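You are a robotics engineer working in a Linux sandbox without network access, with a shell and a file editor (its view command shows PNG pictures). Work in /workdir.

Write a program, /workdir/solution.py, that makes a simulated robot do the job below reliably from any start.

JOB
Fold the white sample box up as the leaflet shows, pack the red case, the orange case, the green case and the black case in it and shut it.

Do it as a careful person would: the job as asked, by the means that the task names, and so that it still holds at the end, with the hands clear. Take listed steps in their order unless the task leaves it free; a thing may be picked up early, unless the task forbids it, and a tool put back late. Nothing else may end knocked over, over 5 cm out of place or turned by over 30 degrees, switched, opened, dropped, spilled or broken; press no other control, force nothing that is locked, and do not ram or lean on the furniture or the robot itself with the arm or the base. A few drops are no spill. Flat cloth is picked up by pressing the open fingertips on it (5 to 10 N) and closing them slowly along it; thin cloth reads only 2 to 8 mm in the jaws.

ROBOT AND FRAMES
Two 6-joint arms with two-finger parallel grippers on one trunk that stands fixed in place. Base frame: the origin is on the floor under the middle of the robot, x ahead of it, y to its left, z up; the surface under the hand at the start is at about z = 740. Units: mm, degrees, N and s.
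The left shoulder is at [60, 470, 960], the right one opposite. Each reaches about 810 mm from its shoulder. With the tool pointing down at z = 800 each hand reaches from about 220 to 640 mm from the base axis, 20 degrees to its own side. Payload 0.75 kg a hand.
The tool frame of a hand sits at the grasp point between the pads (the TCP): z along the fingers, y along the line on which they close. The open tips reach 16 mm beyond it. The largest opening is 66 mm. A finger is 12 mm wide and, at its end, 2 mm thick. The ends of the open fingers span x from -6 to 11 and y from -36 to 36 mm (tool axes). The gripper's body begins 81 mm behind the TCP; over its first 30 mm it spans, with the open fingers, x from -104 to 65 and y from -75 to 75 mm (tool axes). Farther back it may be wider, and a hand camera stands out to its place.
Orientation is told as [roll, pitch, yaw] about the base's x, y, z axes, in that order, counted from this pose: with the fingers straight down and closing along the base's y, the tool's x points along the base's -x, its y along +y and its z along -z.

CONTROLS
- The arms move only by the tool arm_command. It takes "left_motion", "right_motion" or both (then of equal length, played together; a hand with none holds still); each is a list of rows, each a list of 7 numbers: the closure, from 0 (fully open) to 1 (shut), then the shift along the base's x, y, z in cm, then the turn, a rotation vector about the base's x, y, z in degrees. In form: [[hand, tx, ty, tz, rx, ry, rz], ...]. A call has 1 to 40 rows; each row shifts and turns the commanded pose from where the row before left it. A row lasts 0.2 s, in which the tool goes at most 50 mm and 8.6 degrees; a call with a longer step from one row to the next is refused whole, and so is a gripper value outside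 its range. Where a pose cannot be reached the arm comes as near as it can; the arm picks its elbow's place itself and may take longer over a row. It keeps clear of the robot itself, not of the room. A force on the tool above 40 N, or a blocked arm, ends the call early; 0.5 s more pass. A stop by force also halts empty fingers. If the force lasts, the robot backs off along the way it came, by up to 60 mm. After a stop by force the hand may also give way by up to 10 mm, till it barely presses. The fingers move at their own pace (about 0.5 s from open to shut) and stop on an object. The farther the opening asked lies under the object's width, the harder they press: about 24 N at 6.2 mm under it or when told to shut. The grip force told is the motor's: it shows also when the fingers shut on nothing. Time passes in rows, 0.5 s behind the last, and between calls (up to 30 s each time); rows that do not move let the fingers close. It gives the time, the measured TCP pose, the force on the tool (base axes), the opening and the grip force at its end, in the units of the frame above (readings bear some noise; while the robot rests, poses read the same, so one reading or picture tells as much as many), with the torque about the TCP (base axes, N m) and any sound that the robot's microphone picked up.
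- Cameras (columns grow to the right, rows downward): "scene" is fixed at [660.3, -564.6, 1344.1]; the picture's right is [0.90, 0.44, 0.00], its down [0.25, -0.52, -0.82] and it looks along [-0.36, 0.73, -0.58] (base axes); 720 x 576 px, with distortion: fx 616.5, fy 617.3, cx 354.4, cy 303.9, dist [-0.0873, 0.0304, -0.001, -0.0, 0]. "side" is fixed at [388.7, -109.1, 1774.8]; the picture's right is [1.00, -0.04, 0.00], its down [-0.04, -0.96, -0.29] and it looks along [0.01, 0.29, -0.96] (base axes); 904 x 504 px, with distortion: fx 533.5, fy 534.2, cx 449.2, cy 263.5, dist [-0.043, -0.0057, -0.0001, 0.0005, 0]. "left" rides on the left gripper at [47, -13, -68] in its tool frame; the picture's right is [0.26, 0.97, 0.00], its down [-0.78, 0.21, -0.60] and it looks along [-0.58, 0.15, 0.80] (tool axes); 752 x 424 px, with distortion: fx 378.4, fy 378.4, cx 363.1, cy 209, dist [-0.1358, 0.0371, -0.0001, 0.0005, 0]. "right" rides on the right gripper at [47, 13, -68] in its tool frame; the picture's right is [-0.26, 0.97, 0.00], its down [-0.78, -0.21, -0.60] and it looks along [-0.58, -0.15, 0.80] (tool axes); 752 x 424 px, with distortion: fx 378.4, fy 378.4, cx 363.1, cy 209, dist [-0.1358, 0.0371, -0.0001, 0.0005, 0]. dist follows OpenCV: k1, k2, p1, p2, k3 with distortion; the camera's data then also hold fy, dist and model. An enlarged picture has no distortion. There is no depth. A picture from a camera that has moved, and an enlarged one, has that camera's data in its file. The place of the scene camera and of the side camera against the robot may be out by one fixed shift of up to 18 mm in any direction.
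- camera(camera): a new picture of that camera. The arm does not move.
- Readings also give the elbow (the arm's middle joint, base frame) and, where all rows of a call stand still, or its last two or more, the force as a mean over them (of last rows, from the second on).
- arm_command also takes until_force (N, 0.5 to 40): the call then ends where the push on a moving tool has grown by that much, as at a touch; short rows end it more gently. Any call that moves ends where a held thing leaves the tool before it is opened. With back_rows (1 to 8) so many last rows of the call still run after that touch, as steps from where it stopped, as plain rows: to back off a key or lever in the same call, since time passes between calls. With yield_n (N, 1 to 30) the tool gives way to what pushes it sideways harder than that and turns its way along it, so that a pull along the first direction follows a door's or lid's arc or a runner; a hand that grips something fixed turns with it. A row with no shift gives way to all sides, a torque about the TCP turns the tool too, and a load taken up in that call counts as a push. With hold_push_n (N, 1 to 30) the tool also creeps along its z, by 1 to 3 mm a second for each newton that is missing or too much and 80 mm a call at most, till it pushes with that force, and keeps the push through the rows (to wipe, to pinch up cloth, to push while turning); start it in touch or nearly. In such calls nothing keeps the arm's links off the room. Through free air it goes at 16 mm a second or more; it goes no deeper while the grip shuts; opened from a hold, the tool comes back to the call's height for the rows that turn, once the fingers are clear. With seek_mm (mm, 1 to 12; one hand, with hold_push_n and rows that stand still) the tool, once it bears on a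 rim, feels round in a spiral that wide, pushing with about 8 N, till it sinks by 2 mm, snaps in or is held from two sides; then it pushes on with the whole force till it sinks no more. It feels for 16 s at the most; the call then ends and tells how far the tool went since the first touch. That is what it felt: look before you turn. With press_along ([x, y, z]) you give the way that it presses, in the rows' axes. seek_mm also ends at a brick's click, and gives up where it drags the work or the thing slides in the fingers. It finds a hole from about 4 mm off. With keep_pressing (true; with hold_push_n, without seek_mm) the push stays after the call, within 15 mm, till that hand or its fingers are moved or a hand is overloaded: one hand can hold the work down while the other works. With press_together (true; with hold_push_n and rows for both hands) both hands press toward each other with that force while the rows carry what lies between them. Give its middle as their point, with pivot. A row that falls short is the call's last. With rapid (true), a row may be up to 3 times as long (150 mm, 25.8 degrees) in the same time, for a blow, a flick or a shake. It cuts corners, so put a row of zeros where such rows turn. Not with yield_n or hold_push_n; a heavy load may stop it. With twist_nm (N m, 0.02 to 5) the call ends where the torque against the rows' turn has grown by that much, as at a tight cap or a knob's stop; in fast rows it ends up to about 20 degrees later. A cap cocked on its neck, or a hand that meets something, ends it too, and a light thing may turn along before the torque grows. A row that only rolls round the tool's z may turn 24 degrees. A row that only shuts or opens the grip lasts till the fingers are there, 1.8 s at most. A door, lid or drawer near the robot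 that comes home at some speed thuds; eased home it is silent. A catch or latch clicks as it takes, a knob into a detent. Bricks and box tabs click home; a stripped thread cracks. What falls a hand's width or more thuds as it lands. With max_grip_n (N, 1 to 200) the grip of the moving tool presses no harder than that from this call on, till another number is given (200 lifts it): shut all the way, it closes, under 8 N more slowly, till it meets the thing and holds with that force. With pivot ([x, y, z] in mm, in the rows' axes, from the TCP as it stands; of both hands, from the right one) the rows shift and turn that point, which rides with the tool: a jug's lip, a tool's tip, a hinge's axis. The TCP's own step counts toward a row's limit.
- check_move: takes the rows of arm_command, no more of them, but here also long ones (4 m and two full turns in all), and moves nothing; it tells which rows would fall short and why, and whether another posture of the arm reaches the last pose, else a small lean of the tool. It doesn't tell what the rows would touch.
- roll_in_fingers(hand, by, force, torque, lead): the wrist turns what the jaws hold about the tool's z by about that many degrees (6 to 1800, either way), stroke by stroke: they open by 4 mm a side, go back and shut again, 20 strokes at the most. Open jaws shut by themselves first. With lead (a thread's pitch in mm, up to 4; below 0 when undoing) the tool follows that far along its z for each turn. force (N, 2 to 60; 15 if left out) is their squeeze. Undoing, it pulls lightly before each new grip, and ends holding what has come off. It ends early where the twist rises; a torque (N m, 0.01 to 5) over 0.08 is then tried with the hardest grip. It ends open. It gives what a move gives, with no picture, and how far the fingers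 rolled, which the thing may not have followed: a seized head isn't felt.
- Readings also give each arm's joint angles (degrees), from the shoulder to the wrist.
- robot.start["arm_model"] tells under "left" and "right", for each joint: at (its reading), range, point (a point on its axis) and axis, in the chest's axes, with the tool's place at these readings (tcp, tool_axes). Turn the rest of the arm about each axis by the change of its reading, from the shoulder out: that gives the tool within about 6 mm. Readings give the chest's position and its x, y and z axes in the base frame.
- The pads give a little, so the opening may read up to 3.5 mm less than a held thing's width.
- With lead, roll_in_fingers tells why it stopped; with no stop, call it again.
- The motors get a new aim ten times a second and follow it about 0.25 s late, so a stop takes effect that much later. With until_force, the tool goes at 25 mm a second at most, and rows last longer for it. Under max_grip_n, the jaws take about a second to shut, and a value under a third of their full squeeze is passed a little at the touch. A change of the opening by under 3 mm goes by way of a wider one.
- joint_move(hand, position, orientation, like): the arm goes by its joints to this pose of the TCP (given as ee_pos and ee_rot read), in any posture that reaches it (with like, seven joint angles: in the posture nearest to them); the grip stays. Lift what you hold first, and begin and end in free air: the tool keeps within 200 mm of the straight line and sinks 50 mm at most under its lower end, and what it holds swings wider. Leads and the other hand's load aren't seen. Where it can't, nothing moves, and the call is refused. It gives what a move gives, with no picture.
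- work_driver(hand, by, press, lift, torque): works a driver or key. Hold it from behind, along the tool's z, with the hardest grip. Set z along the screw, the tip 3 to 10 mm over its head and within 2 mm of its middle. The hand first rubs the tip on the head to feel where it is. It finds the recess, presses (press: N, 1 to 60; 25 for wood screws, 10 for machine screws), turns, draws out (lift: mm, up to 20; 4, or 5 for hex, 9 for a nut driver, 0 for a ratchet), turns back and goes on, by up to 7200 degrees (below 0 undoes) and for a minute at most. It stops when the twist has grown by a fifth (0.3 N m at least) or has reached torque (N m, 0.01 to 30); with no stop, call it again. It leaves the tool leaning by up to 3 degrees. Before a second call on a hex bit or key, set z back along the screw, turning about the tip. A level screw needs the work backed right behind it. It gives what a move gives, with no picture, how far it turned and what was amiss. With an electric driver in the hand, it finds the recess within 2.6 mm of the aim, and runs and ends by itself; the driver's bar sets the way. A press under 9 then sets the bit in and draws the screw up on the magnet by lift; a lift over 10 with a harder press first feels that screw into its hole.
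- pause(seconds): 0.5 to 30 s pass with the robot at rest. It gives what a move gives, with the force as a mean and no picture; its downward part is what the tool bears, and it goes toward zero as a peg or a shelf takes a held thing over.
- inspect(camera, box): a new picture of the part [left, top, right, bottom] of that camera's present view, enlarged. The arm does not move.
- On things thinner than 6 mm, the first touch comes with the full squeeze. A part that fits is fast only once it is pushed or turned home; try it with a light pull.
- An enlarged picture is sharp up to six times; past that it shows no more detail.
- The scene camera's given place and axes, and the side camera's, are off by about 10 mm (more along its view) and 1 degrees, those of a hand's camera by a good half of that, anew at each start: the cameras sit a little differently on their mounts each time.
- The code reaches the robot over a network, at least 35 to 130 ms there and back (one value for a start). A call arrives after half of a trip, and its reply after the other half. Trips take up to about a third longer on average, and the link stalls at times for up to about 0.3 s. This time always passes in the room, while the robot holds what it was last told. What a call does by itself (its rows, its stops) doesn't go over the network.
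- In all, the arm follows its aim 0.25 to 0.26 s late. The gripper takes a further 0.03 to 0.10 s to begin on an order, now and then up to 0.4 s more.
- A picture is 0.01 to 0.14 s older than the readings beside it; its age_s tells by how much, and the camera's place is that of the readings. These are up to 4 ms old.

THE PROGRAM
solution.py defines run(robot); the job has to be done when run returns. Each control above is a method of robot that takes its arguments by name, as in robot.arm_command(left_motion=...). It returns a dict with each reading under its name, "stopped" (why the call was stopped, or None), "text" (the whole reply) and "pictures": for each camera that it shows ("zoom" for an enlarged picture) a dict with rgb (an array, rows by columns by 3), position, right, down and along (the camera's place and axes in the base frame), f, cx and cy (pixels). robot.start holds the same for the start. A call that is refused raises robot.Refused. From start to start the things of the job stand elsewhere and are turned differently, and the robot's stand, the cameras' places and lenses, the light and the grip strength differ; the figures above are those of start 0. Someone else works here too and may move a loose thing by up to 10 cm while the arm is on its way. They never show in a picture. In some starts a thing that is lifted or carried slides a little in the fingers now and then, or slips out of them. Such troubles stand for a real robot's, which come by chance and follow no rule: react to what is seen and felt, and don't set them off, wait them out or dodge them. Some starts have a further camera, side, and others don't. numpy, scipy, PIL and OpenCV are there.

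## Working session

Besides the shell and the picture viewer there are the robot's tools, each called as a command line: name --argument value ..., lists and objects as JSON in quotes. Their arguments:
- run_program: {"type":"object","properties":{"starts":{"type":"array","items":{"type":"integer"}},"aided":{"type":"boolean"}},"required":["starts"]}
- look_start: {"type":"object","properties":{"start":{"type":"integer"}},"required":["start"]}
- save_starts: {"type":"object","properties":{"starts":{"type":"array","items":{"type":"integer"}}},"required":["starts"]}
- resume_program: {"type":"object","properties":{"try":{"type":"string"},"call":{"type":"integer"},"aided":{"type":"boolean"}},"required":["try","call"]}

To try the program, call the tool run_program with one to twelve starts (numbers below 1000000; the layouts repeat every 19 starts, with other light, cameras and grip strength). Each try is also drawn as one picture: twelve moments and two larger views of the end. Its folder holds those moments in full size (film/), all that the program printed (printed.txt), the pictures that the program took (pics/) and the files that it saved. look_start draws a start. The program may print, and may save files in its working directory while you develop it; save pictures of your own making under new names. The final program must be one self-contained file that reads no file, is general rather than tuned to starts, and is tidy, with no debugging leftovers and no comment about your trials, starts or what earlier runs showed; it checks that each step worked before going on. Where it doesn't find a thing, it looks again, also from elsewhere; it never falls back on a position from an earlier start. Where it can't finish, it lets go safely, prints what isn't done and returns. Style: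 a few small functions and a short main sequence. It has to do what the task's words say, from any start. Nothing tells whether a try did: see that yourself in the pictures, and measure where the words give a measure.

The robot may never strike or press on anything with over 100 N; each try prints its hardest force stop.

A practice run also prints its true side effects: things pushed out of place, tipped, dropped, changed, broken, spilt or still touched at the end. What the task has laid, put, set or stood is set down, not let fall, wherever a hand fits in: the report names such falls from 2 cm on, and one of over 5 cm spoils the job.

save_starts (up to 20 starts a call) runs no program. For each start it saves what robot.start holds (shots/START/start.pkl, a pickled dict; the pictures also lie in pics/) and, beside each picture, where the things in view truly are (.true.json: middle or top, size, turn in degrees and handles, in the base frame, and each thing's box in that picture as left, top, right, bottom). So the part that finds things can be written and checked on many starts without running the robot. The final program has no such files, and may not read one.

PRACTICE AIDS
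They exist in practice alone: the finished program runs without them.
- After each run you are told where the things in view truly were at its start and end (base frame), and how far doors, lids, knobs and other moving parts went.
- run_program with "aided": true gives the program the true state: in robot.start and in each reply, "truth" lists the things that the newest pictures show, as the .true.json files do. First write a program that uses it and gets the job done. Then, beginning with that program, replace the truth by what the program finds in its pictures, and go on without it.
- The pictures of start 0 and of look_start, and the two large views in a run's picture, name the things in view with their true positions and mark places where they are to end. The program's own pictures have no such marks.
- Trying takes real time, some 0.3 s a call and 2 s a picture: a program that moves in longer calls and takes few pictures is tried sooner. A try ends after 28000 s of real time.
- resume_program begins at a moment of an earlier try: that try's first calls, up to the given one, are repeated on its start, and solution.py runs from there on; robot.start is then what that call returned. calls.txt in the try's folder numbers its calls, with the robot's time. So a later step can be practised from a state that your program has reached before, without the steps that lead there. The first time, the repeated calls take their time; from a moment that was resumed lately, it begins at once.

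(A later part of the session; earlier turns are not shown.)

```bash
cd /workdir && cat src/a_geo.py src/b_arm.py src/c_box.py
```

```text
import re

import cv2
import numpy as np

X, Y, Z = np.eye(3)
DOWN = np.diag([-1., 1., -1.])


# ---------------------------------------------------------------- geometry
def turn(vector):
    """Rotation matrix of a rotation vector in degrees."""
    return cv2.Rodrigues(np.radians(np.asarray(vector, float)))[0]


def turn_of(rotation):
    """Rotation vector in degrees of a rotation matrix."""
    return np.degrees(cv2.Rodrigues(np.ascontiguousarray(rotation))[0].ravel())


def frame(rotation=np.eye(3), origin=(0, 0, 0)):
    out = np.eye(4)
    out[:3, :3], out[:3, 3] = rotation, origin
    return out


def apply(pose, points):
    return np.asarray(points, float) @ pose[:3, :3].T + pose[:3, 3]


def about(point, vector):
    """Rigid turn by a rotation vector about a point."""
    rotation = turn(vector)
    return frame(rotation, point - rotation @ point)


def shifted(pose, shift):
    return frame(pose[:3, :3], pose[:3, 3] + shift)


def gap(a, b):
    """Shift and turn that lead from pose a to pose b."""
    return np.r_[b[:3, 3] - a[:3, 3], turn_of(b[:3, :3] @ a[:3, :3].T)]


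def advance(pose, step):
    return frame(turn(step[3:]) @ pose[:3, :3], pose[:3, 3] + step[:3])


def unit(v):
    return v / (np.linalg.norm(v, axis=-1, keepdims=True) + 1e-12)


def wrap(angle):
    return (angle + 180) % 360 - 180


def sin(angle):
    return np.sin(np.radians(angle))


def cos(angle):
    return np.cos(np.radians(angle))


def heading(v):
    return np.degrees(np.arctan2(v[1], v[0]))


def hand_pose(point, along, across):
    """Hand at a point, its fingers pointing along one direction and closing along another."""
    z = unit(np.asarray(along, float))
    y = unit(across - z * (z @ across))
    return frame(np.array([np.cross(y, z), y, z]).T, point)


# ---------------------------------------------------------------- arms
UPPER, FORE, HAND, KINK = 305.94, 300., 200., 11.31
OPEN = 66.
TIP = frame(origin=(2.7, 0, 16.5))          # middle of the fingertips' edges in the tool frame
LOW = np.array([-170, -95, 22, -168, 8, -168])
HIGH = np.array([170, 66, 170, 168, 121, 168])
SOFTNESS = np.array([.5, .17, .19, 1.5, .7, 1.5])      # degrees per N m
ARM_SIGMA = np.r_[.7, 1, 1, 2.5, 2.5, 2.5, .1, .2, 3, 3, 3, 7, 7, 12, .6, .6, .6]


def links(shoulder, q):
    """Joint points, joint axes and tool pose of an arm at joint angles q."""
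    waist = turn(Z * q[0])
    fore = waist @ turn(Y * (q[1] + q[2]))
    rolled = fore @ turn(Z * q[3])
    tool = rolled @ turn(Y * q[4]) @ turn(Z * q[5])
    elbow = shoulder + UPPER * waist @ [sin(q[1] + KINK), 0, cos(q[1] + KINK)]
    wrist = elbow + FORE * fore[:, 2]
    points = np.array([shoulder, shoulder, elbow, wrist, wrist, wrist])
    axes = np.array([Z, waist[:, 1], waist[:, 1], fore[:, 2], rolled[:, 1], tool[:, 2]])
    return points, axes, frame(tool, wrist + HAND * tool[:, 2])


def solve_joints(shoulder, tool):
    """Joint angles for a tool pose; beyond its reach the arm comes out straight."""
    w = tool[:3, 3] - HAND * tool[:3, 2] - shoulder
    d = np.clip(np.linalg.norm(w), 50, UPPER + FORE - .01)
    slope = heading([w[2], np.hypot(w[0], w[1])])
    upper = slope - np.degrees(np.arccos((UPPER ** 2 + d * d - FORE ** 2) / (2 * UPPER * d)))
    fore = slope + np.degrees(np.arccos((FORE ** 2 + d * d - UPPER ** 2) / (2 * FORE * d)))
    m = (turn(Z * heading(w)) @ turn(Y * fore)).T @ tool[:3, :3]
    return np.array([heading(w), upper - KINK, fore - upper + KINK, heading(m[:, 2]),
                     np.degrees(np.arccos(np.clip(m[2, 2], -1, 1))), heading([-m[2, 0], m[2, 1]])])


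def weight_torques(q):
    """Rough torque of the arm's own weight about each joint."""
    points, axes, tool = links(np.zeros(3), q)
    masses = np.array([points[2], points[3], apply(tool, [-15, 0, -110])])
    carried = np.array([[0, 0, 0], [.9, .5, .8], [0, .5, .8], [0, 0, .8], [0, 0, .8], [0, 0, .8]])
    lever = carried @ masses - carried.sum(1)[:, None] * points
    return np.einsum('ij,ij->i', axes, np.cross(lever, -Z)) / 100


def giving(shoulder, q, force):
    """How far each joint gives way when the fingertips push with this force."""
    points, axes, tool = links(shoulder, q)
    return SOFTNESS * (np.cross(axes, apply(tool, TIP[:3, 3]) - points) @ force) / 1000


class Failed(Exception):
    """A step of the job did not work."""


class Arm:
    """One arm: its calibrated fingertip pose, and moves that allow for sag and friction."""

    def __init__(self, robot, side, errors):
        self.robot, self.side, self.errors = robot, side, errors
        self.sign = 1 if side == 'left' else -1
        self.shoulder = np.array([60., 470. * self.sign, 960.])
        self.servo = np.array([[0, 0, .25, 0], [0, .2, .4, .1], [0, .15, .3, .08],
                               [0, .9, .35, 0], [0, .25, .35, 0], [0, .8, .35, 0]])
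        self.servo_cov = np.array([np.diag([.3, g, .15, h]) ** 2 for g, h in
                                   [(0, 0), (.07, .03), (.1, .04), (.4, .1), (.3, .1), (.8, .1)]])
        self.read(robot.start)
        self.mount = np.linalg.inv(self.reading) @ camera_pose(robot.start['pictures'][side])
        self.way, self.grip = np.zeros(6), OPEN
        self.resync()

    def read(self, reply):
        roll, pitch, yaw = reply[self.side + '_ee_rot']
        rotation = turn(Z * yaw) @ turn(Y * pitch) @ turn(X * roll) @ DOWN
        self.reading = frame(rotation, reply[self.side + '_ee_pos'])
        self.q = solve_joints(self.shoulder, self.reading)
        self.width = reply[self.side + '_gripper_width']
        self.squeeze = reply[self.side + '_gripper_force']
        self.force = np.array(reply[self.side + '_contact_force'])

    def resync(self):
        """Take the arm's aim to be the one that would hold it where it is."""
        self.way, self.goal, self.push = np.zeros(6), self.q, np.zeros(3)
        self.aim = links(self.shoulder, self.q - self.lag(self.q, self.way))[2]

    def true_tool(self, q, errors=None):
        e = self.errors if errors is None else errors
        bent = q + e[:6] + np.r_[0, e[6:8], 0, 0, 0] * weight_torques(q)
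        return shifted(links(self.shoulder, bent)[2], e[8:11])

    def true_mount(self, errors=None):
        e = self.errors if errors is None else errors
        return self.mount @ frame(turn(e[14:17]), e[11:14])

    @property
    def tip(self):
        return self.true_tool(self.q) @ TIP

    def joints_for(self, tip):
        e = self.errors
        q = solve_joints(self.shoulder, shifted(tip @ np.linalg.inv(TIP), -e[8:11])) - e[:6]
        return q - np.r_[0, e[6:8], 0, 0, 0] * weight_torques(q)

    def slack(self, tip):
        """How far in degrees the joints stay from their limits at this fingertip pose."""
        q = self.joints_for(tip)
        return min((q - LOW).min(), (HIGH - q).min())

    def lag_terms(self, q, way):
        load = weight_torques(q)
        return np.c_[np.ones(6), load, -way, -way * abs(load)]

    def lag(self, q, way):
        """How far each joint stays off its aim after moving the given way."""
        return (self.lag_terms(q, way) * self.servo).sum(1)

    def learn(self, moved):
        seen = wrap(self.q - solve_joints(self.shoulder, self.aim)) - self.lag(self.q, self.way)
        for j, h in enumerate(self.lag_terms(self.q, self.way)):
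            if moved[j] and abs(seen[j]) < 2.5:
                cov = self.servo_cov[j] + np.diag([.08, 0, .03, 0]) ** 2
                gain = cov @ h / (h @ cov @ h + .15 ** 2)
                self.servo[j] += gain * seen[j]
                self.servo_cov[j] = cov - np.outer(gain, h @ cov)

    def rows_for(self, path, grips, pushes):
        """Command rows that carry the joints along a path, and the point of the path that each row aims at."""
        rows, aims, last = [], [], self.goal.copy()
        for k, (q, grip, push) in enumerate(zip(path, grips, pushes)):
            moving = abs(q - last) > .12
            self.way = np.where(moving, np.sign(q - last), self.way)
            last, give = np.where(moving, q, last), giving(self.shoulder, q, push)
            self.way[1:3] = np.where(abs(give) > .15, np.sign(give), self.way)[1:3]
            rows += self.rows_to(q - self.lag(q, self.way) + give, grip)
            aims += [k] * (len(rows) - len(aims))
        self.goal, self.push = path[-1], pushes[-1]
        return rows, aims

    def rows_to(self, joints, grip):
        aim = links(self.shoulder, joints)[2]
        step, self.aim = gap(self.aim, aim), aim
        self.grip = grip
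        count = int(max(np.linalg.norm(step[:3]) / 49, np.linalg.norm(step[3:]) / 8.4)) + 1
        row = np.r_[np.clip(1 - grip / OPEN, 0, 1), step[:3] / 10 / count, step[3:] / count]
        return [row.tolist()] * count

    def send(self, rows, **options):
        """Play the rows; gives the row at which something left the fingers, if it did."""
        for first in range(0, len(rows), 40):
            self.reply = self.robot.arm_command(**{self.side + '_motion': rows[first:first + 40]}, **options)
            self.read(self.reply)
            stop = self.reply['stopped']
            if stop:
                self.resync()
                if 'left the tool' not in stop:
                    raise Failed(f'the {self.side} arm was {stop}')
                row = re.search(r'row (\d+)', stop)
                return first + int(row[1]) - 1 if row else min(first + 40, len(rows)) - 1

    def follow(self, tips, grip=None, speed=100., push=(0, 0, 0), free=True, **options):
        """Lead the fingertips through poses along straight lines, at about this many mm a second."""
        widths = np.broadcast_to(self.grip if grip is None else grip, len(tips))
        path, grips, pushes, force = [], [], [], self.push
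        pose, width = self.true_tool(self.goal) @ TIP, self.grip if np.ndim(grip) else widths[0]
        for tip, end_width, end_force in zip(tips, widths, np.broadcast_to(push, (len(tips), 3))):
            step = gap(pose, tip)
            count = int(np.ceil(max(np.linalg.norm(step[:3]), 4 * np.linalg.norm(step[3:]), .1,
                                    np.linalg.norm(end_force - force), abs(end_width - width)) / (speed * .2)))
            for share in np.arange(1, count + 1) / count:
                path.append(self.joints_for(advance(pose, step * share)))
                grips.append(width + (end_width - width) * share)
                pushes.append(force + (end_force - force) * share)
            pose, width, force = tip, end_width, end_force
        self.run(path, grips, pushes, free and not np.any(pushes), **options)

    def run(self, path, grips, pushes, free, **options):
        if (np.array(path) < LOW - 4).any() or (np.array(path) > HIGH + 4).any():
            raise Failed(f'the {self.side} arm cannot reach that far')
        before = self.q
        rows, aims = self.rows_for(path, grips, pushes)
        row = self.send(rows, **options)
        if row is not None:
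            rest = max(aims[row], 1) if len(path) > 1 else 0
            self.run(path[rest:], grips[rest:], pushes[rest:], False, **options)
        elif free:
            recent = path[-1] - ([before] + path)[max(len(path) - 4, 0)]
            self.learn((recent * self.way > .4) & ((self.q - before) * self.way > .3))

    def swing(self, tip, grip=None):
        """Go to a pose through free air, all joints turning evenly."""
        start, end = self.goal, self.joints_for(tip)
        travel = gap(links(self.shoulder, start)[2], links(self.shoulder, end)[2])
        count = int(max(np.linalg.norm(travel[:3]) / 32, abs(end - start).max() / 9, np.linalg.norm(travel[3:]) / 6.5)) + 1
        path = [start + (end - start) * k / count for k in range(1, count + 1)]
        self.run(path, [self.grip if grip is None else grip] * count, np.zeros((count, 3)), True)

    def settle(self, tip, within=1.2, tries=4):
        """Correct what friction left over until the fingertips are at the pose."""
        goal = self.joints_for(tip)
        for _ in range(tries):
            left = gap(self.tip, tip)
            if np.linalg.norm(left[:3]) < within and np.linalg.norm(left[3:]) < 1.5:
                break
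            short, aim = goal - self.q, solve_joints(self.shoulder, self.aim)
            moving = abs(short) > [.06, .07, .07, .2, .15, .4]
            way = np.where(moving, np.sign(short), self.way)
            reverse = self.lag(goal, self.way) - self.lag(goal, way)
            self.way, before = way, self.q
            self.send(self.rows_to(aim + short * moving + .8 * reverse, self.grip))
            self.learn((self.q - before) * way > .3)
        self.goal = goal if abs(goal - self.q).max() < .5 else self.q

    def go(self, tip, grip=None, speed=120., within=1.2):
        self.follow([tip], grip, speed)
        self.settle(tip, within)


# ---------------------------------------------------------------- the box: panels of the flat blank, in mm
# The box frame sits in the middle of the bottom: x across, y toward the lid, z up.
HALF = 1.5                                  # half the card's thickness
TABLE = 740.


def mirror(points):
    return [(-x, y) for x, y in points][::-1]


def both(points):
    return points + mirror(points)


SIDE = [(86.5, -66), (129.3, -66), (129.3, 66), (86.5, 66)]
FRONT_EAR = [(90, -65.7), (90, -120.9), (117.3, -120.9), (127.1, -101.5), (127.1, -65.7)]
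BACK_EAR = [(127.1, 65.7), (127.1, 97), (117.3, 116.6), (90, 116.6), (90, 65.7)]
WING = [(81.8, 119.3), (88.5, 120.6), (95.5, 125.3), (102, 132), (110, 144.5), (116.4, 157.2), (116.4, 220.3),
        (81.8, 233.8)]
PANELS = {  # name: parent, point on the crease, axis of the crease, outline
    'bottom': (None, (0, 0), (0, 0), both([(86.5, -69), (86.5, 69)])),
    'side+': ('bottom', (86.5, 0), (0, -1), SIDE),
    'side-': ('bottom', (-86.5, 0), (0, 1), mirror(SIDE)),
    'front ear+': ('side+', (108, -65.7), (-1, 0), FRONT_EAR),
    'front ear-': ('side-', (-108, -65.7), (-1, 0), mirror(FRONT_EAR)),
    'back ear+': ('side+', (108, 65.7), (1, 0), BACK_EAR),
    'back ear-': ('side-', (-108, 65.7), (1, 0), mirror(BACK_EAR)),
    'front': ('bottom', (0, -69), (-1, 0), both([(87.7, -112.5), (87.7, -69)])),
    'rim': ('front', (0, -112.1), (-1, 0), both([(83, -118.8), (83.3, -112.1)])),
    'inner': ('rim', (0, -118.8), (-1, 0), both([(80.4, -159.2), (83, -118.8)])),
    'back': ('bottom', (0, 69), (1, 0), both([(86, 69), (86, 112.3)])),
    'lid': ('back', (0, 112.1), (1, 0), both([(82, 112.1), (82, 240)])),
    'wing+': ('lid', (81.8, 176), (0, -1), WING),
    'wing-': ('lid', (-81.8, 176), (0, 1), mirror(WING)),
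    'flap': ('lid', (0, 239.8), (1, 0), both([(77, 239.8), (64.7, 275.3)])),
}
NAMES = list(PANELS)
CUT_EDGES = {
    'side+': SIDE, 'front ear+': FRONT_EAR, 'back ear+': BACK_EAR, 'wing+': WING,
    'front': [(87.7, -112.5), (87.7, -74)],
    'inner': [(0, -159.2), (30, -159.2), (32, -162.3), (63, -162.3), (65, -159.2), (80.4, -159.2), (83, -119)],
    'back': [(86, 69), (86, 112.3)],
    'flap': [(77, 240.5), (64.7, 275.3), (0, 275.3)],
    'bottom': [(29, -64.7), (29, -59.4), (66, -59.4), (66, -64.7), (29, -64.7)],
}


def points_along(line, spacing):
    """Evenly spaced points on a polyline, each with the line's direction."""
    out = []
    for a, b in zip(np.array(line[:-1], float), np.array(line[1:], float)):
        count = int(round((np.linalg.norm(b - a) - 1.5) / spacing))
        out += [np.r_[a + (b - a) * (k + .5) / count, unit(b - a)] for k in range(count)]
    return out


def ancestry(name):
    return [] if name == 'bottom' else ancestry(PANELS[name][0]) + [name]


EDGES = np.array([np.r_[NAMES.index(panel), point] for name, line in CUT_EDGES.items()
                  for panel, cut in ((name, line), (name.replace('+', '-'), mirror(line)))
                  for point in points_along(cut, 3.)])
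CARRIED_BY = np.array([[crease in ancestry(name) for crease in NAMES[1:]] for name in NAMES])


def crease(name):
    """Point on a panel's crease and the crease's axis, in the flat blank."""
    return np.r_[PANELS[name][1], 0.], np.r_[PANELS[name][2], 0.]


def panel_frames(pose, angles):
    frames = [pose]
    for name, angle in zip(NAMES[1:], angles):
        point, axis = crease(name)
        frames.append(frames[NAMES.index(PANELS[name][0])] @ about(point, axis * angle))
    return np.array(frames)


def hidden(frames, eye, points, owners):
    """Which points some other panel hides from the eye."""
    out = np.zeros(len(points), bool)
    for k, name in enumerate(NAMES):
        back = np.linalg.inv(frames[k])
        e, p, outline = apply(back, eye), apply(back, points), np.array(PANELS[name][3])
        face = np.sign(e[2]) * HALF
        share = (e[2] - face) / (e[2] - p[:, 2] + 1e-9)
        offset = (e[:2] + share[:, None] * (p[:, :2] - e[:2]))[:, None] - outline
        side = unit(np.roll(outline, -1, 0) - outline)
        inside = (offset[..., 1] * side[:, 0] - offset[..., 0] * side[:, 1]).min(1) > -1
        out |= inside & (share > 0) & ((p[:, 2] - face) * np.sign(e[2]) < -.7) & (owners != k)
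    return out


def box_edges(frames, camera):
    """Visible points on the cut edges: panel, place, direction along the edge, direction off the card."""
    k, eye = EDGES[:, 0].astype(int), camera[:3, 3]
    face = HALF * np.sign(np.einsum('ij,ij->i', eye - frames[:, :3, 3], frames[:, :3, 2]))[k]
    points = np.einsum('nij,nj->ni', frames[k, :3, :3], np.c_[EDGES[:, 1:3], face]) + frames[k, :3, 3]
    along = np.einsum('nij,nj->ni', frames[k, :3, :2], EDGES[:, 3:5])
    outward = np.cross(along, frames[k, :3, 2])
    seen = ~hidden(frames, eye, points, k) & ((points - eye) @ camera[:3, 2] > 20)
    return k[seen], points[seen], along[seen], outward[seen]


def finger_edges(width):
    """Points on the fingers' outlines in the tool frame: place, direction along, direction into the finger."""
    near, far = np.array([7.7, .6, 16.5]), np.array([-2.3, 0, 16.5])
    lines = [([far, near - .6 * Y], 1., -Z + .3 * Y), ([near, near + [7.6, 18.8, -40]], 2., -X - Y),
             ([far, far + [-14.8, 4, -40]], 2., X + Y)]
    out = np.array([np.r_[p, inward] for line, spacing, inward in lines for p in points_along(line, spacing)])
    out[:, 1] += width / 2
    out = np.r_[out, out * np.tile([1, -1, 1], 3)]
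    return out[:, :3], out[:, 3:6], out[:, 6:]
```

```bash
cd /workdir && cat src/d_see.py
```

```text
# ---------------------------------------------------------------- seeing
SURE = .55                                  # share of the box's edges that a picture must confirm


def camera_pose(picture):
    return frame(np.array([picture['right'], picture['down'], picture['along']]).T, picture['position'])


def project(picture, camera, points):
    p = (np.asarray(points) - camera[:3, 3]) @ camera[:3, :3]
    depth = np.maximum(p[..., 2], 1e-3)
    x, y = p[..., 0] / depth, p[..., 1] / depth
    k1, k2, p1, p2, k3 = picture.get('dist', np.zeros(5))
    r = np.minimum(x * x + y * y, 3)
    scale = 1 + r * (k1 + r * (k2 + r * k3))
    u = x * scale + 2 * p1 * x * y + p2 * (r + 2 * x * x)
    v = y * scale + 2 * p2 * x * y + p1 * (r + 2 * y * y)
    return np.stack([picture['f'] * u + picture['cx'], picture.get('fy', picture['f']) * v + picture['cy']], -1)


def sample(image, pixels):
    pixels = np.clip(pixels, -9, 9999).astype('f4')
    return cv2.remap(image, pixels[..., 0], pixels[..., 1], cv2.INTER_LINEAR, borderMode=cv2.BORDER_REPLICATE)


def disc(size):
    return cv2.getStructuringElement(cv2.MORPH_ELLIPSE, (size, size))


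class View:
    """A picture prepared for finding the card's edges."""

    def __init__(self, picture):
        self.picture = picture
        rgb = picture['rgb'].astype('f4')
        blue = cv2.GaussianBlur(rgb[..., 2], (0, 0), .8)
        top = np.percentile(blue, 97)
        self.white = blue / top
        self.bright = cv2.GaussianBlur(rgb.max(2), (0, 0), .8) / top
        dark = cv2.morphologyEx((self.bright < .36).astype('u1'), cv2.MORPH_OPEN, disc(13))
        self.robot = cv2.dilate(dark, disc(9))

    def normals(self, camera, points, along, outward):
        """Pixels of edge points, the edges' normals there, and pixels moved along them per mm in x, y, z."""
        pixels = project(self.picture, camera, points)
        slopes = np.stack([project(self.picture, camera, points + e * .1) - pixels for e in np.eye(3)], 2) * 10
        tangent = unit(np.einsum('nij,nj->ni', slopes, along))
        normal = np.c_[tangent[:, 1], -tangent[:, 0]]
        normal *= np.sign(np.einsum('ni,nij,nj->n', normal, slopes, outward))[:, None]
        return pixels, normal, np.einsum('ni,nij->nj', normal, slopes)

    def inside(self, pixels):
        return ((pixels > 3) & (pixels < np.array(self.white.shape[::-1]) - 4)).all(-1)

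    def steps(self, pixels, normal, reach, fingers=False):
        """Distance along each normal to the likeliest step from light to dark, and whether there is one."""
        span = np.arange(-np.ceil(reach.max()) - 2, np.ceil(reach.max()) + 2.1, .5)
        line = pixels[:, None] + normal[:, None] * span[:, None]
        value = sample(np.minimum(self.bright, .6) if fingers else self.white, line)
        drop, span, rows = value[:, :-4] - value[:, 4:], span[2:-2], np.arange(len(pixels))
        drop = drop * (self.inside(line) & (fingers | (sample(self.robot, line) == 0)))[:, 2:-2]
        nearness = np.where(abs(span) <= reach[:, None], 1 - .5 * (span / reach[:, None]) ** 2, 0)
        best = np.clip(np.argmax((np.minimum(drop, .22) + .05 * drop) * nearness, 1), 2, len(span) - 3)
        for _ in range(3):
            uphill = np.sign(drop[rows, best + 1] - drop[rows, best - 1]).astype(int)
            best = np.clip(best + uphill * (drop[rows, best + uphill] > drop[rows, best]), 2, len(span) - 3)
        a, b, c = (drop[rows, best + k] for k in (-1, 0, 1))
        offset = span[best] + .25 * np.clip((a - c) / (a - 2 * b + c - 1e-9), -2, 2)
        return offset, (b > .07) & (a > 0) & (c > 0) & (abs(offset) < reach + 1)


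class World:
    """Joint estimate of the box's pose, its crease angles and the errors of arms and cameras."""
    POSE, ANGLES = slice(0, 6), slice(6, 20)
    ERRORS = {'left': slice(20, 37), 'right': slice(37, 54), 'scene': slice(54, 60), 'side': slice(60, 66)}

    def __init__(self, robot):
        self.robot = robot
        self.state = np.zeros(66)
        fixed = [12, 12, 20, 1, 1, 1]
        self.cov = np.diag(np.r_[np.zeros(20), ARM_SIGMA, ARM_SIGMA, fixed, fixed] ** 2)
        self.arms = {side: Arm(robot, side, self.state[self.ERRORS[side]]) for side in ('left', 'right')}

    def box(self, state=None):
        s = self.state if state is None else state
        return frame(turn([s[3], s[4], 0]) @ turn(Z * s[5]), s[:3])

    def frames(self, state=None):
        s = self.state if state is None else state
        return panel_frames(self.box(s), s[self.ANGLES])

    def angle(self, name):
        return self.state[5 + NAMES.index(name)]

    def expect(self, name, angle, sigma):
        k = 5 + NAMES.index(name)
        self.state[k], self.cov[k], self.cov[:, k] = angle, 0, 0
        self.cov[k, k] = sigma ** 2

    def loosen(self, shift, spin):
        """Allow for the box having slid on the table."""
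        self.cov[[0, 1, 5], [0, 1, 5]] += np.array([shift, shift, spin]) ** 2
        k = 6 + np.flatnonzero(CARRIED_BY[1:] @ (abs(self.state[self.ANGLES]) > 3))
        self.cov[k, k] += 1.5 ** 2

    def place(self, x, y, yaw, shift, spin):
        self.state[self.POSE] = x, y, TABLE + HALF, 0, 0, yaw
        self.cov[self.POSE], self.cov[:, self.POSE] = 0, 0
        self.loosen(shift, spin)

    def camera(self, name, picture, state=None):
        errors = (self.state if state is None else state)[self.ERRORS[name]]
        if name not in self.arms:
            return camera_pose(picture) @ frame(turn(errors[3:]), errors[:3])
        arm = self.arms[name]
        q = solve_joints(arm.shoulder, camera_pose(picture) @ np.linalg.inv(arm.mount))
        return arm.true_tool(q, errors) @ arm.true_mount(errors)

    def pose_slopes(self, pose_of, state, part):
        """A pose, and how it shifts and turns with each number of one part of the state."""
        pose, slopes = pose_of(state), np.zeros((6, len(state)))
        for k in range(len(state))[part]:
            slopes[:, k] = gap(pose, pose_of(state + .05 * (np.arange(len(state)) == k))) / .05
        return pose, slopes

    @staticmethod
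    def rigid_rows(slope, points, centre):
        return np.c_[slope, np.radians(np.cross(points - centre, slope))]

    def card_rows(self, name, view, state):
        """Pixels and normals of the visible card edges, and how they move with the state."""
        camera, slopes = self.pose_slopes(lambda s: self.camera(name, view.picture, s), state, self.ERRORS[name])
        frames = self.frames(state)
        owners, points, along, outward = box_edges(frames, camera)
        pixels, normal, slope = view.normals(camera, points, along, outward)
        rows = -self.rigid_rows(slope, points, camera[:3, 3]) @ slopes
        rows[:, self.POSE] = self.rigid_rows(slope, points, state[:3])
        for k, panel in enumerate(NAMES[1:]):
            point, axis = crease(panel)
            moment = self.rigid_rows(slope, points, apply(frames[k + 1], point))[:, 3:]
            rows[:, 6 + k] = moment @ frames[k + 1][:3, :3] @ axis * CARRIED_BY[owners, k]
        keep = view.inside(pixels) & (sample(view.robot, pixels[None])[0] == 0) if len(pixels) else []
        return pixels[keep], normal[keep], rows[keep], owners[keep]

    def finger_rows(self, name, view, state):
        arm, part = self.arms[name], self.ERRORS[name]
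        mount, slopes = self.pose_slopes(lambda s: arm.true_mount(s[part]), state, part)
        points, along, inward = finger_edges(arm.width)
        pixels, normal, slope = view.normals(mount, points, along, inward)
        rows, keep = -self.rigid_rows(slope, points, mount[:3, 3]) @ slopes, view.inside(pixels)
        return pixels[keep], normal[keep], rows[keep], np.zeros(keep.sum(), int)

    def fit(self, name, view, state, fingers=False, widest=45.):
        """Pull the estimate onto the edges in a picture; gives state, covariance, and hits per edge point."""
        cov = self.cov
        for limit in [r for r in (45, 45, 30, 30, 20, 20, 14, 10, 10, 7, 5, 4, 3, 3) if r <= widest]:
            pixels, normal, rows, owners = (self.finger_rows if fingers else self.card_rows)(name, view, state)
            if len(pixels) < 12:
                return self.state, self.cov, np.zeros(0, bool), np.zeros(0, int)
            spread = np.sqrt(np.einsum('ij,ij->i', rows @ self.cov, rows))
            reach = np.minimum(3 + 2.5 * spread, limit)
            offset, found = view.steps(pixels, normal, reach, fingers)
            target, miss = offset + rows @ (state - self.state), offset * .5
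            for _ in range(4):
                weight = found / (1 + (miss / (reach / 4)) ** 2) / (1 + reach / 3) ** 2
                cov = np.linalg.solve(np.eye(len(state)) + self.cov @ (rows.T * weight) @ rows, self.cov)
                change = cov @ rows.T @ (weight * target)
                miss = target - rows @ change
            state = self.state + change
        return state, (cov + cov.T) / 2, found & (abs(miss) < 1.3), owners

    def search(self, name, view, shift, spin):
        """The few poses of the box, this near to the present one, whose edges best match the picture."""
        camera = self.camera(name, view.picture)
        _, points, _, outward = (part[::2] for part in box_edges(self.frames(), camera))
        shifts = np.stack(np.meshgrid(*[np.arange(-shift, shift + 1, 4.)] * 2, [0.]), -1).reshape(-1, 1, 3)
        found = []
        for yaw in np.arange(-spin, spin + 1, 2.):
            turned = about(self.state[:3], Z * yaw)
            inner, outer = (project(view.picture, camera, apply(turned, points + outward * d) + shifts) for d in (-3, 3))
            clear = view.inside(outer) & (sample(view.robot, outer) == 0)
            score = ((np.clip(sample(view.white, inner) - sample(view.white, outer), 0, .25) - .08) * clear).sum(1)
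            found.append((score.max(), yaw, *shifts[score.argmax(), 0, :2]))
        peaks = [f for k, f in enumerate(found) if f == max(found[max(k - 2, 0):k + 3])]
        return [self.state + np.r_[x, y, 0, 0, 0, yaw, np.zeros(60)] for _, yaw, x, y in sorted(peaks)[-2:]]

    def look(self, name, fingers=False, guesses=({},), sigma=6., wide=None):
        """Take a picture and update the estimate, trying each guess at the crease angles.
        Gives the share of the edges that lie where they should."""
        view = View(self.robot.camera(camera=name)['pictures'][name])
        if name in self.arms:
            k = np.arange(66)[self.ERRORS[name]][:11]
            self.cov[k, k] += np.r_[.03, .03, .03, .08, .08, .08, 0, 0, .3, .3, .3] ** 2
        if fingers:
            state, cov, hits, _ = self.fit(name, view, self.state.copy(), True)
            if hits.sum() > .45 * max(len(hits), 30):
                self.state[:], self.cov = state, cov
            DEBUG(self, name, view, state, hits.mean(), len(hits), True)
        if wide:
            self.loosen(wide[0] / 2, wide[1] / 2)
        fits = []
        for guess in guesses:
            for panel, angle in guess.items():
                self.expect(panel, angle, sigma)
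            for start in self.search(name, view, *wide) if wide else [self.state.copy()]:
                state, cov, hits, _ = self.fit(name, view, start, widest=20 if wide else 45)
                fits.append((hits.sum() - .5 * len(hits), hits.sum() / max(len(hits), 30), state.copy(), cov, len(hits)))
        _, share, state, cov, count = max(fits, key=lambda fit: fit[0])
        if share > SURE:
            self.state[:], self.cov = state, cov
        DEBUG(self, name, view, state, share, count, False)
        return share > SURE
```

```bash
cd /workdir && cat src/e_fold.py
```

```text
# ---------------------------------------------------------------- folding
# A path is a list of stages; a stage is a speed and a list of (fingertip pose, opening, downward push).
INNER, MIDDLE, OUTER = -1, 0, 1


def hinge(frames, name):
    """Frame on a panel's crease: x along it, y toward the panel when flat, z up from its parent."""
    point, axis = crease(name)
    return frames[NAMES.index(PANELS[name][0])] @ frame(np.array([axis, np.cross(Z, axis), Z]).T, point)


def jaws(place, side, finger, y, z, roll, width, push=0., order=None, shove=0.):
    """Waypoint with one fingertip at (y, z) of a hinge frame; a positive roll raises the outer finger."""
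    rotation = turn(X * roll) @ hand_pose(Z, -Z, Y * side)[:3, :3]
    middle = np.array([0, y, z]) - finger * width / 2 * np.array([0, cos(roll), sin(roll)])
    return place @ frame(rotation, middle), width if order is None else order, -push * Z - shove * place[:3, 1]


def perform(arm, path):
    for speed, points in path:
        poses, widths, pushes = zip(*points)
        if speed:
            arm.follow(poses, widths, speed, pushes, free=speed >= 100)
        else:
            arm.swing(poses[0], widths[0])


def opening(length, inside, roll, angle):
    """Opening at which the outer finger touches a flap while the inner one stands this far inside its crease."""
    lead = angle - roll
    at_edge = length * cos(lead) + inside * cos(roll) + HALF * sin(lead) - .1 * (length * sin(lead) - inside * sin(roll))
    at_tip = (HALF + inside * sin(angle) + HALF * cos(angle)) / sin(max(lead, 60))
    return max(at_edge, at_tip) if lead > 70 else at_edge


def stroke_steps(length, rest, inside, goal):
    """Angle of the flap, roll of the hand and opening in a stroke. The flap's edge sticks to the pad until it is
    steep enough to slide up it."""
    height, steps = max(length * sin(rest) - HALF * cos(rest) - HALF, 0), []
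    for roll in np.arange(0, 41 if rest < 8 else 49, 4):
        lead = np.degrees(np.arcsin(min((height + inside * sin(roll)) / length, sin(72))))
        steps.append((roll + lead, roll))
    if lead > 58:
        steps += [(angle, min(roll, 150 - .7 * angle)) for angle in np.arange(roll + lead + 6, 95 + 2 * inside, 6)]
    return [(angle, roll, opening(length, inside, roll, angle)) for angle, roll in steps if angle <= goal]


def springback(peak):
    """Angle that a crease keeps after being bent this far."""
    return max(.56 * (peak - 12), peak - 65)


def between(place, side, inner, outer, push=0., load=0.):
    """Waypoint with the two fingertips at these (y, z) of a hinge frame."""
    span = np.subtract(outer, inner)
    width = min(np.linalg.norm(span), OPEN)
    return jaws(place, side, INNER, *inner, heading(span), width, push, max(width - load, 0))


def let_go(arm, place, side, inside, roll, by):
    """Open the fingers round the inner one, so that the flap springs back without dragging the box, and rise."""
    def at(width, z=HALF, push=0., order=None):
        return jaws(place, side, INNER, -inside, z, roll, min(width, OPEN), push, order)

    widths = np.linspace(arm.width, min(arm.width + by, OPEN), int(by / 5) + 2)
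    perform(arm, [(90, [at(widths[0], push=8, order=arm.grip)] + [at(width, push=8) for width in widths[1:]] +
                   [at(widths[-1], 6), jaws(place, side, INNER, -inside, 60, min(roll, 20), OPEN)])])


def stroke(arm, place, side, length, rest, goal, hold=0):
    """One finger holds the card down inside a crease while the other takes the flap by its edge and folds it over.
    Gives the angle that the flap should have reached."""
    inside = min(OPEN - 5 - length * cos(rest) - HALF * sin(rest), length - 3)
    first, width = np.interp(rest, [2, 6, 15], [-2.8, -2, -.5]), stroke_steps(length, rest, inside, goal)[0][2]
    push, wide = np.interp(rest, [8, 20, 40], [24, 20, 15]), 5. * (rest > 8)

    def at(roll, width, order=None, z=HALF, force=None, out=0., shove=0.):
        return jaws(place, side, INNER, out - inside, z, roll, width, push if force is None else force, order, shove)

    perform(arm, [(0, [at(first, OPEN, z=65, force=0, out=wide)]),
                  (100, [at(first, OPEN, z=28, force=0, out=wide), at(first, OPEN, z=9, force=0)])])
    arm.settle(at(first, OPEN, z=9)[0], 3., 1)
    perform(arm, [(50, [at(first, OPEN, z=1, force=0), at(first, OPEN, force=16)])])
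    push += np.clip(17 - arm.force[2], -3, 12)
    log('  stand',arm.force,push.round())
    if rest < 22:
        for _ in range(3):
            order = (arm.width if arm.squeeze > 2 else min(width, arm.grip - 2)) - 4.6
            perform(arm, [(90, [at(first, order + 4.6, order)])])
            log('    c',arm.width,arm.squeeze,'o%.1f'%arm.grip,arm.force.round())
            if arm.squeeze > (10 if rest < 8 else 6):
                break
        held = apply(np.linalg.inv(place), arm.tip[:3, 3])[1] - arm.width / 2
        inside -= np.clip(width - arm.width + .5, -3, 6)
        place = place @ frame(origin=Y * (held + inside))
    steps = stroke_steps(length, rest, inside, goal)
    for part in (steps[:5], steps[4:8], steps[7:]) if rest < 30 else [steps]:
        spare = arm.width - part[0][2] if rest < 22 or part[0][1] else 0
        points = [at(roll, w + spare, min(w + spare - np.interp(roll, [0, 45], [4.6, 3.2]), arm.grip), shove=2)
                  for _, roll, w in part[1:]]
        perform(arm, [(np.interp(rest, [8, 35], [28, 55]), points)])
        log('    r%d'%part[-1][1],arm.width,arm.squeeze,'o%.1f'%arm.grip)
        if rest < 8 and arm.width < arm.grip + .5:
            break
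    steps = part
    angle, roll, _ = steps[-1]
    if hold:
        arm.robot.pause(seconds=hold)
    log('  peak',arm.width,arm.squeeze,'o%.1f'%arm.grip,'planned %.0f d=%.0f'%(angle,inside),arm.force.round())
    let_go(arm, place, side, inside, roll, np.interp(angle, [40, 90, 140], [8, 20, 45]))
    return angle


def sweep(arm, place, side, length, rest, goal, thick=HALF, hold=0):
    """Fold a flap that already stands right over, the outer fingertip circling the crease."""
    inner = (-min(length + 4, OPEN - 3 - length * (cos(rest) - .1)), HALF)

    def at(angle, push=14.):
        radius, off = np.interp(angle, [rest, 100, 180], [12, 26, 28]), np.interp(angle, [rest, 100], [12, thick + .5])
        return between(place, side, inner, radius * np.array([cos(angle), sin(angle)]) +
                       off * np.array([sin(angle), -cos(angle)]), push)

    def open_at(z, push=0., wide=0.):
        return jaws(place, side, INNER, inner[0] + wide, z, 1, OPEN, push)

    perform(arm, [(0, [open_at(75, wide=9)]), (100, [open_at(28, wide=9), open_at(9, wide=1)]), (40, [open_at(1), open_at(1, 13)]),
                  (55, [at(angle) for angle in np.linspace(rest + 10, goal, 14)])])
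    log('  sweep',arm.width,arm.squeeze,np.linalg.norm(arm.force).round(),'d %.0f'%inner[0])
    if hold:
        arm.robot.pause(seconds=hold)
    perform(arm, [(90, [at(angle, 9) for angle in np.linspace(goal, 85, 8)] + [jaws(place, side, INNER, inner[0], 5, 15, OPEN)]),
                  (100, [jaws(place, side, INNER, inner[0], 70, 10, OPEN)])])


def roll_path(place, side):
    """The inner finger turns the inner wall over the ears and down while the outer one backs the front wall."""
    tips = [((-7, 72), (38, 60), 0), ((-9, 56), (33, 45), 3), ((-14, 45), (22, 35), 10), ((-26, 44), (7, 34), 12),
            ((-32, 40), (2, 32), 12), ((-32, 30), (2, 27), 10), ((-23, 19), (2, 19), 8), ((-15, 14), (2, 14), 5),
            ((-8.5, 9), (1.5, 9), 5)]
    return [between(place, side, *tip) for tip in tips]


def ear_path(box, name, rest, goal=132.):
    """One finger stands on the bottom inside a corner while the other sweeps the ear round toward it."""
    corner = np.sign(PANELS[name][1])
    stand = np.array([22., 32.])

    def at(angle, z=HALF, push=14., wide=0.):
        reach, off = np.interp(angle, [-8, 130], [15, 37]), np.interp(angle, [-8, 130], [21, 2])
        sweep = reach * np.array([sin(angle), -cos(angle)]) - off * np.array([cos(angle), sin(angle)])
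        a, b = ((np.array([86.5, 65.7]) - p) * corner for p in (stand, sweep))
        place = box @ frame(turn(Z * (heading(b - a) - 90)), np.r_[a, 0])
        return jaws(place, corner.prod(), INNER, wide, z, 5, min(np.linalg.norm(b - a) + wide, OPEN), push)

    start, back = min(rest - 3, 50), np.linspace(goal, 45, 10)
    return [(0, [at(start, 70, 0, 13)]), (100, [at(start, 22, 0, 13), at(start, 8, 0, 2)]), (50, [at(start, 1, 0), at(start)]),
            (80, [at(angle) for angle in np.linspace(start, goal, 16)]),
            (110, [at(angle) for angle in back] + [at(45, 5, 0), at(45, 70, 0)])]
```

```bash
cd /workdir && cat src/dev.py
```

```text
# ---- development harness
import pickle, sys, time, os, traceback
np.set_printoptions(precision=1, suppress=True, linewidth=220)
TRUE={'right side':'side+','left side':'side-','right front ear':'front ear+','left front ear':'front ear-','right back ear':'back ear+','left back ear':'back ear-','front wall':'front','wall top':'rim','inner wall':'inner','back wall':'back','lid':'lid','right lid wing':'wing+','left lid wing':'wing-','lid flap':'flap'}
SHORT=dict(zip(NAMES,'B s+ s- fe+ fe- be+ be- F rim in bk lid w+ w- flap'.split()))
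class Rob:
    def __init__(s,r): s.r=r; s.n=0; s.start=r.start; s.Refused=r.Refused; s.last=r.start; s.truth=r.start.get('truth'); s.clock=0; s.trace=[]
    def __getattr__(s,k):
        def f(**kw):
            s.n+=1; r=getattr(s.r,k)(**kw); s.last=r; s.clock=r.get('clock',s.clock)
            if r.get('pictures'): s.truth=r.get('truth')
            if k=='arm_command':
                extra=[' '.join(l for l in r['text'].split('chest axes')[-1].split('\n')[1:] if not l.startswith('stops so far'))]
                if extra and extra[0].strip(): log('   !!',extra[0].strip()[:300])
            return r
        return f
RB=None; LOG=None
def log(*a):
    if LOG: print('[%d %.0fs]'%(RB.n,RB.clock),*a,file=LOG,flush=True)
    else: print(*a)
def truth_angles():
    return {TRUE[t['name'][17:]]:t['now'] for t in RB.truth or [] if t['name'][17:] in TRUE}
def truth_box():
    for t in RB.truth or []:
        if t['name']=='white sample box': return t
def tstr():
    b=truth_box(); a=truth_angles()
    return ('T(%d %d %d y%d t%d) '%(*b['centre'],b['yaw'],b['tilt']) if b else '')+' '.join('%s=%.0f'%(SHORT[k],a[k]) for k in NAMES if k in a and abs(a[k])>.7)
def overlay(w,name,view,state):
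    im=view.picture['rgb'][...,::-1].copy(); C=w.camera(name,view.picture,state)
    P=[(project(view.picture,C,box_edges(w.frames(state),C)[1]),(0,0,255))]
    if name in w.arms: P.append((project(view.picture,w.arms[name].true_mount(state[w.ERRORS[name]]),finger_edges(w.arms[name].width)[0]),(0,255,0)))
    for U,c in P:
        for u in U:
            if abs(u).max()<3000: cv2.circle(im,(int(u[0]*8),int(u[1]*8)),8,c,-1,cv2.LINE_AA,3)
    return im
def DEBUG(w,name,view,state,share,n,fingers):
    if RB is None: return
    if fingers: log('fingers',name,'%.2f/%d'%(share,n),state[w.ERRORS[name]][11:]); return
    log('look',name,'%.2f/%d'%(share,n),state[[0,1,5]],' '.join('%s=%.0f'%(SHORT[k],a) for k,a in zip(NAMES[1:],state[6:20]) if abs(a)>.7),'|',tstr())
    os.makedirs('dbg',exist_ok=True); cv2.imwrite('dbg/%03d_%s.jpg'%(RB.n,name),overlay(w,name,view,state))
def dump(w):
    return dict(n=RB.n,state=w.state.copy(),cov=w.cov.copy(),arms={k:{a:b for a,b in v.__dict__.items() if a not in('robot','errors')} for k,v in w.arms.items()},extra={a:b for a,b in w.__dict__.items() if a not in ('robot','state','cov','arms')})
def ckpt(w,name):
    RB.pause(seconds=.5)
    pickle.dump(dump(w),open('ck_%s.pkl'%name,'wb')); log('CKPT',name)
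def load(robot,d):
    w=World.__new__(World); w.robot=robot; w.state=d['state'].copy(); w.cov=d['cov'].copy(); w.arms={}; w.__dict__.update(d['extra'])
    for k,v in d['arms'].items():
        a=Arm.__new__(Arm); a.push=np.zeros(3); a.__dict__.update(v); a.robot=robot; a.errors=w.state[w.ERRORS[k]]; w.arms[k]=a
        old=a.reading
        if k+'_ee_pos' in robot.start:
            a.read(robot.start)
            if np.linalg.norm(gap(old,a.reading)[:3])>3: log('RESYNC',k,gap(old,a.reading)); a.resync()
    return w
def begin(robot,path=None):
    global RB,LOG,W
    RB=Rob(robot); LOG=open('log.txt','w')
    if path is None: W=World(RB); return W
    global SNAP
    d=pickle.load(open('/workdir/runs/'+path,'rb')); RB.n=d['n']; W=load(RB,d); SNAP=getattr(W,'pictures',None); return W
def where(w,a,tag=''):
    B=np.linalg.inv(w.box()); log(tag,a.side,'tip',apply(B,a.tip[:3,3]),'dir',(B@a.tip)[:3,2]*100,'goalerr',B[:3,:3]@gap(a.true_tool(a.goal)@TIP,a.tip)[:3],'f',a.force,'w',a.width,a.squeeze)
def snap(w,cam='scene',centre=(0,20,20),r=170,tag=''):
    pic=SNAP[cam]; C=camera_pose(pic); p=apply(w.box(),centre); u=project(pic,C,p); s=r*pic['f']/np.linalg.norm(p-C[:3,3]); H,W=pic['rgb'].shape[:2]
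    b=[int(max(u[0]-s,0)),int(max(u[1]-s*.75,0)),int(min(u[0]+s,W)),int(min(u[1]+s*.75,H))]
    z=RB.inspect(camera=cam,box=b)['pictures']['zoom']; os.makedirs('dbg',exist_ok=True); cv2.imwrite('dbg/%03d_z%s.jpg'%(RB.n,tag),z['rgb'][...,::-1]); log('snap',tag,tstr())
def use_start(n):
    global SNAP
    SNAP=pickle.load(open('/workdir/shots/%d/start.pkl'%n,'rb'))['pictures']
def run(robot):
    try: main(robot)
    except Exception: log("ERR "+" ".join(traceback.format_exc().split("\n")[-5:])[-400:])
def pair(w,a,b,along):
    """Pose and width with the -y finger's lowest corner at a and the +y finger's at b (box frame)."""
    a,b=np.array(a,float),np.array(b,float); T=hand_pose((a+b)/2,along,b-a)
    T[:3,3]+=T[:3,0]*5*np.sign(T[2,0])*min(1,abs(T[2,0])*8)
    return w.box()@T,np.linalg.norm(b-a)
def tru(w,a,tag=''):
    r=RB.camera(camera=a.side); os.makedirs('dbg',exist_ok=True); cv2.imwrite('dbg/%03d_%s.jpg'%(RB.n,tag),overlay(w,a.side,View(r['pictures'][a.side]),w.state)); log('pic',tag,tstr())
def low(w,p,along,across,width,which=-1):
    """Pose (base frame) with the lowest corner of finger `which` (-1/+1 along across, 0 middle) at p (box frame)."""
    T=hand_pose(p,along,np.array(across,float)); T[:3,3]-=T[:3,1]*which*width/2
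    T[:3,3]+=T[:3,0]*5*np.sign(T[2,0])*min(1,abs(T[2,0])*8)
    return w.box()@T
def press(w,a,p,along,across,depth=10):
    a.swing(low(w,np.add(p,[0,0,50]),along,across,0),0); a.follow([low(w,np.add(p,[0,0,8]),along,across,0)]); T=low(w,p,along,across,0); a.follow([T,T],speed=25,push=[Z*0,-Z*depth]); where(w,a,'press')
def ang(tag='',cam='scene'):
    r=RB.camera(camera=cam); log('ang',tag,tstr())
def viewpose(arm,target,dist,along,across):
    T=hand_pose(np.zeros(3),along,np.array(across,float)); C=T@np.linalg.inv(TIP)@arm.true_mount()
    return shifted(T,target-C[:3,3]-dist*unit(C[:3,2]-.25*C[:3,1]))
def calib(w,a):
    c=apply(w.box(),[0,-10,0]); Rz=turn(Z*heading(c-a.shoulder))
    for k,(dist,al,yaw) in enumerate([(270,(0,0,-1),0),(220,(.1,.5,-1),50),(220,(.1,-.5,-1),-50),(200,(-.2,0,-1),0),(200,(.6,0,-1),90)]):
        T=viewpose(a,c,dist,Rz@al,Rz@turn(Z*yaw)@Y)
        if a.slack(T)<0: continue
        a.swing(T,66); w.look(a.side,fingers=k==0)
    log(a.errors)
def zoom(a,box,tag):
    z=RB.inspect(camera=a.side,box=box)['pictures']['zoom']; os.makedirs('dbg',exist_ok=True); cv2.imwrite('dbg/%03d_z%s.jpg'%(RB.n,tag),z['rgb'][...,::-1]); log('snap',tag,tstr())
def best_side(a,f):
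    return max((1,-1),key=lambda s:min(a.slack(T) for T in f(s))-.1*abs(a.joints_for(f(s)[0])[5]))
def cur_side(a,H):
    return 1 if a.tip[:3,1]@H[:3,1]>0 else -1
def show(w,a,path,pics=True):
    for k,stage in enumerate(path):
        perform(a,[stage]); where(w,a,'st%d'%k)
        if pics is True or (pics and k in pics): tru(w,a,'st%d'%k)
def track(w,a,guesses=({},),sigma=6.,slip=(4,1.5)):
    w.loosen(*slip)
    if w.look(a.side,guesses=guesses,sigma=sigma): return
    overview(w,a)
    if not w.look(a.side,guesses=guesses,sigma=sigma,wide=(32,24)): log('LOST'); retruth(w); w.look(a.side)
def edge_of(w,name,panel,y):
    H=hinge(w.frames(),name); p=apply(np.linalg.inv(H)@w.frames()[NAMES.index(panel)],[0,y,0]); return np.hypot(*p[1:]),heading(p[1:])
def pick_side(a,H,k):
    return best_side(a,lambda s:[jaws(H,s,0,0,10,r,30)[0] for r in (0,45)]) if k==0 else cur_side(a,H)
def guard(a,f,default):
    try: return f()
    except Failed as e: a.follow([shifted(a.tip,Z*50)],OPEN,free=False); return default
def span(g,rest,step=12): return np.linspace(g+3,rest,int((g+3-rest)/step)+2)
def fold(w,a,name,L,want,goal=146,n=6,x=0):
    for k in range(n+1):
        rest=w.angle(name)
        if rest>want: break
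        if k==n: raise Failed(name)
        H=hinge(w.frames(),name)@frame(origin=X*x); s=pick_side(a,H,k)
        if rest>66 and goal>150: guard(a,lambda:sweep(a,H,s,L,rest,goal),0); reach=goal
        else: reach=guard(a,lambda:stroke(a,H,s,L,rest,goal),goal)
        track(w,a,[{name:x} for x in span(max(springback(reach),rest),rest)])
def ears(w,a):
    for name in ('front ear+','back ear+','back ear-','front ear-'):
        for k in range(3):
            if w.angle(name)>55: break
            if k==2: raise Failed(name)
            guard(a,lambda:perform(a,ear_path(w.box(),name,w.angle(name))),0)
            w.loosen(4,2); p=PANELS[name][0]; w.expect(p,w.angle(p),8); overview(w,a); g=[{name:x} for x in (68,35,0)]
            if not w.look(a.side,guesses=g,sigma=10,wide=(28,20)): log('LOST'); retruth(w); w.look(a.side)
def precrease(w,a):
    for k in range(9):
        L,rest=edge_of(w,'rim','inner',-159.2); total=w.angle('rim')+w.angle('inner')
        if total>84: break
        if k==8: raise Failed('roll')
        H=hinge(w.frames(),'rim'); s=pick_side(a,H,k)
        if rest>60: guard(a,lambda:sweep(a,H,s,L,rest,180,6,hold=10),0); g=100
        else: reach=guard(a,lambda:stroke(a,H,s,L,rest,150),150); g=max(springback(reach),total)
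        track(w,a,[{'rim':x*.65,'inner':x*.35} for x in span(g,total)])
def raise_front(w,a):
    for k in range(6):
        f=w.angle('front')
        if f>47: break
        if k==5: raise Failed('front')
        L,rest=edge_of(w,'front','rim',-118.8); H=hinge(w.frames(),'front'); s=cur_side(a,H)
        reach=guard(a,lambda:stroke(a,H,s,L+1,max(rest,8.1),103,hold=15*(f>30)),100)
        track(w,a,[{'front':x} for x in span(max(springback(reach),f),f)])
def start_aided(robot):
    global SNAP
    w=begin(robot); SNAP=w.pictures={k:dict(v,rgb=v['rgb'][...,:1]) for k,v in robot.start['pictures'].items()}
    b=truth_box(); w.place(*b['centre'][:2],b['yaw'],5,1); a=w.arms['left']; calib(w,a); return w,a
def retruth(w,cam='scene'):
    RB.camera(camera=cam); b=truth_box(); w.place(*b['centre'][:2],b['yaw'],3,1.5)
    for k,v in truth_angles().items(): w.expect(k,v,1.5)
def overview(w,a,centre=(0,0,0),dist=260):
    c=apply(w.box(),centre); Rz=turn(Z*heading(c-a.shoulder)); a.swing(viewpose(a,c,dist,Rz@(0,0,-1),Rz@Y),66)
```

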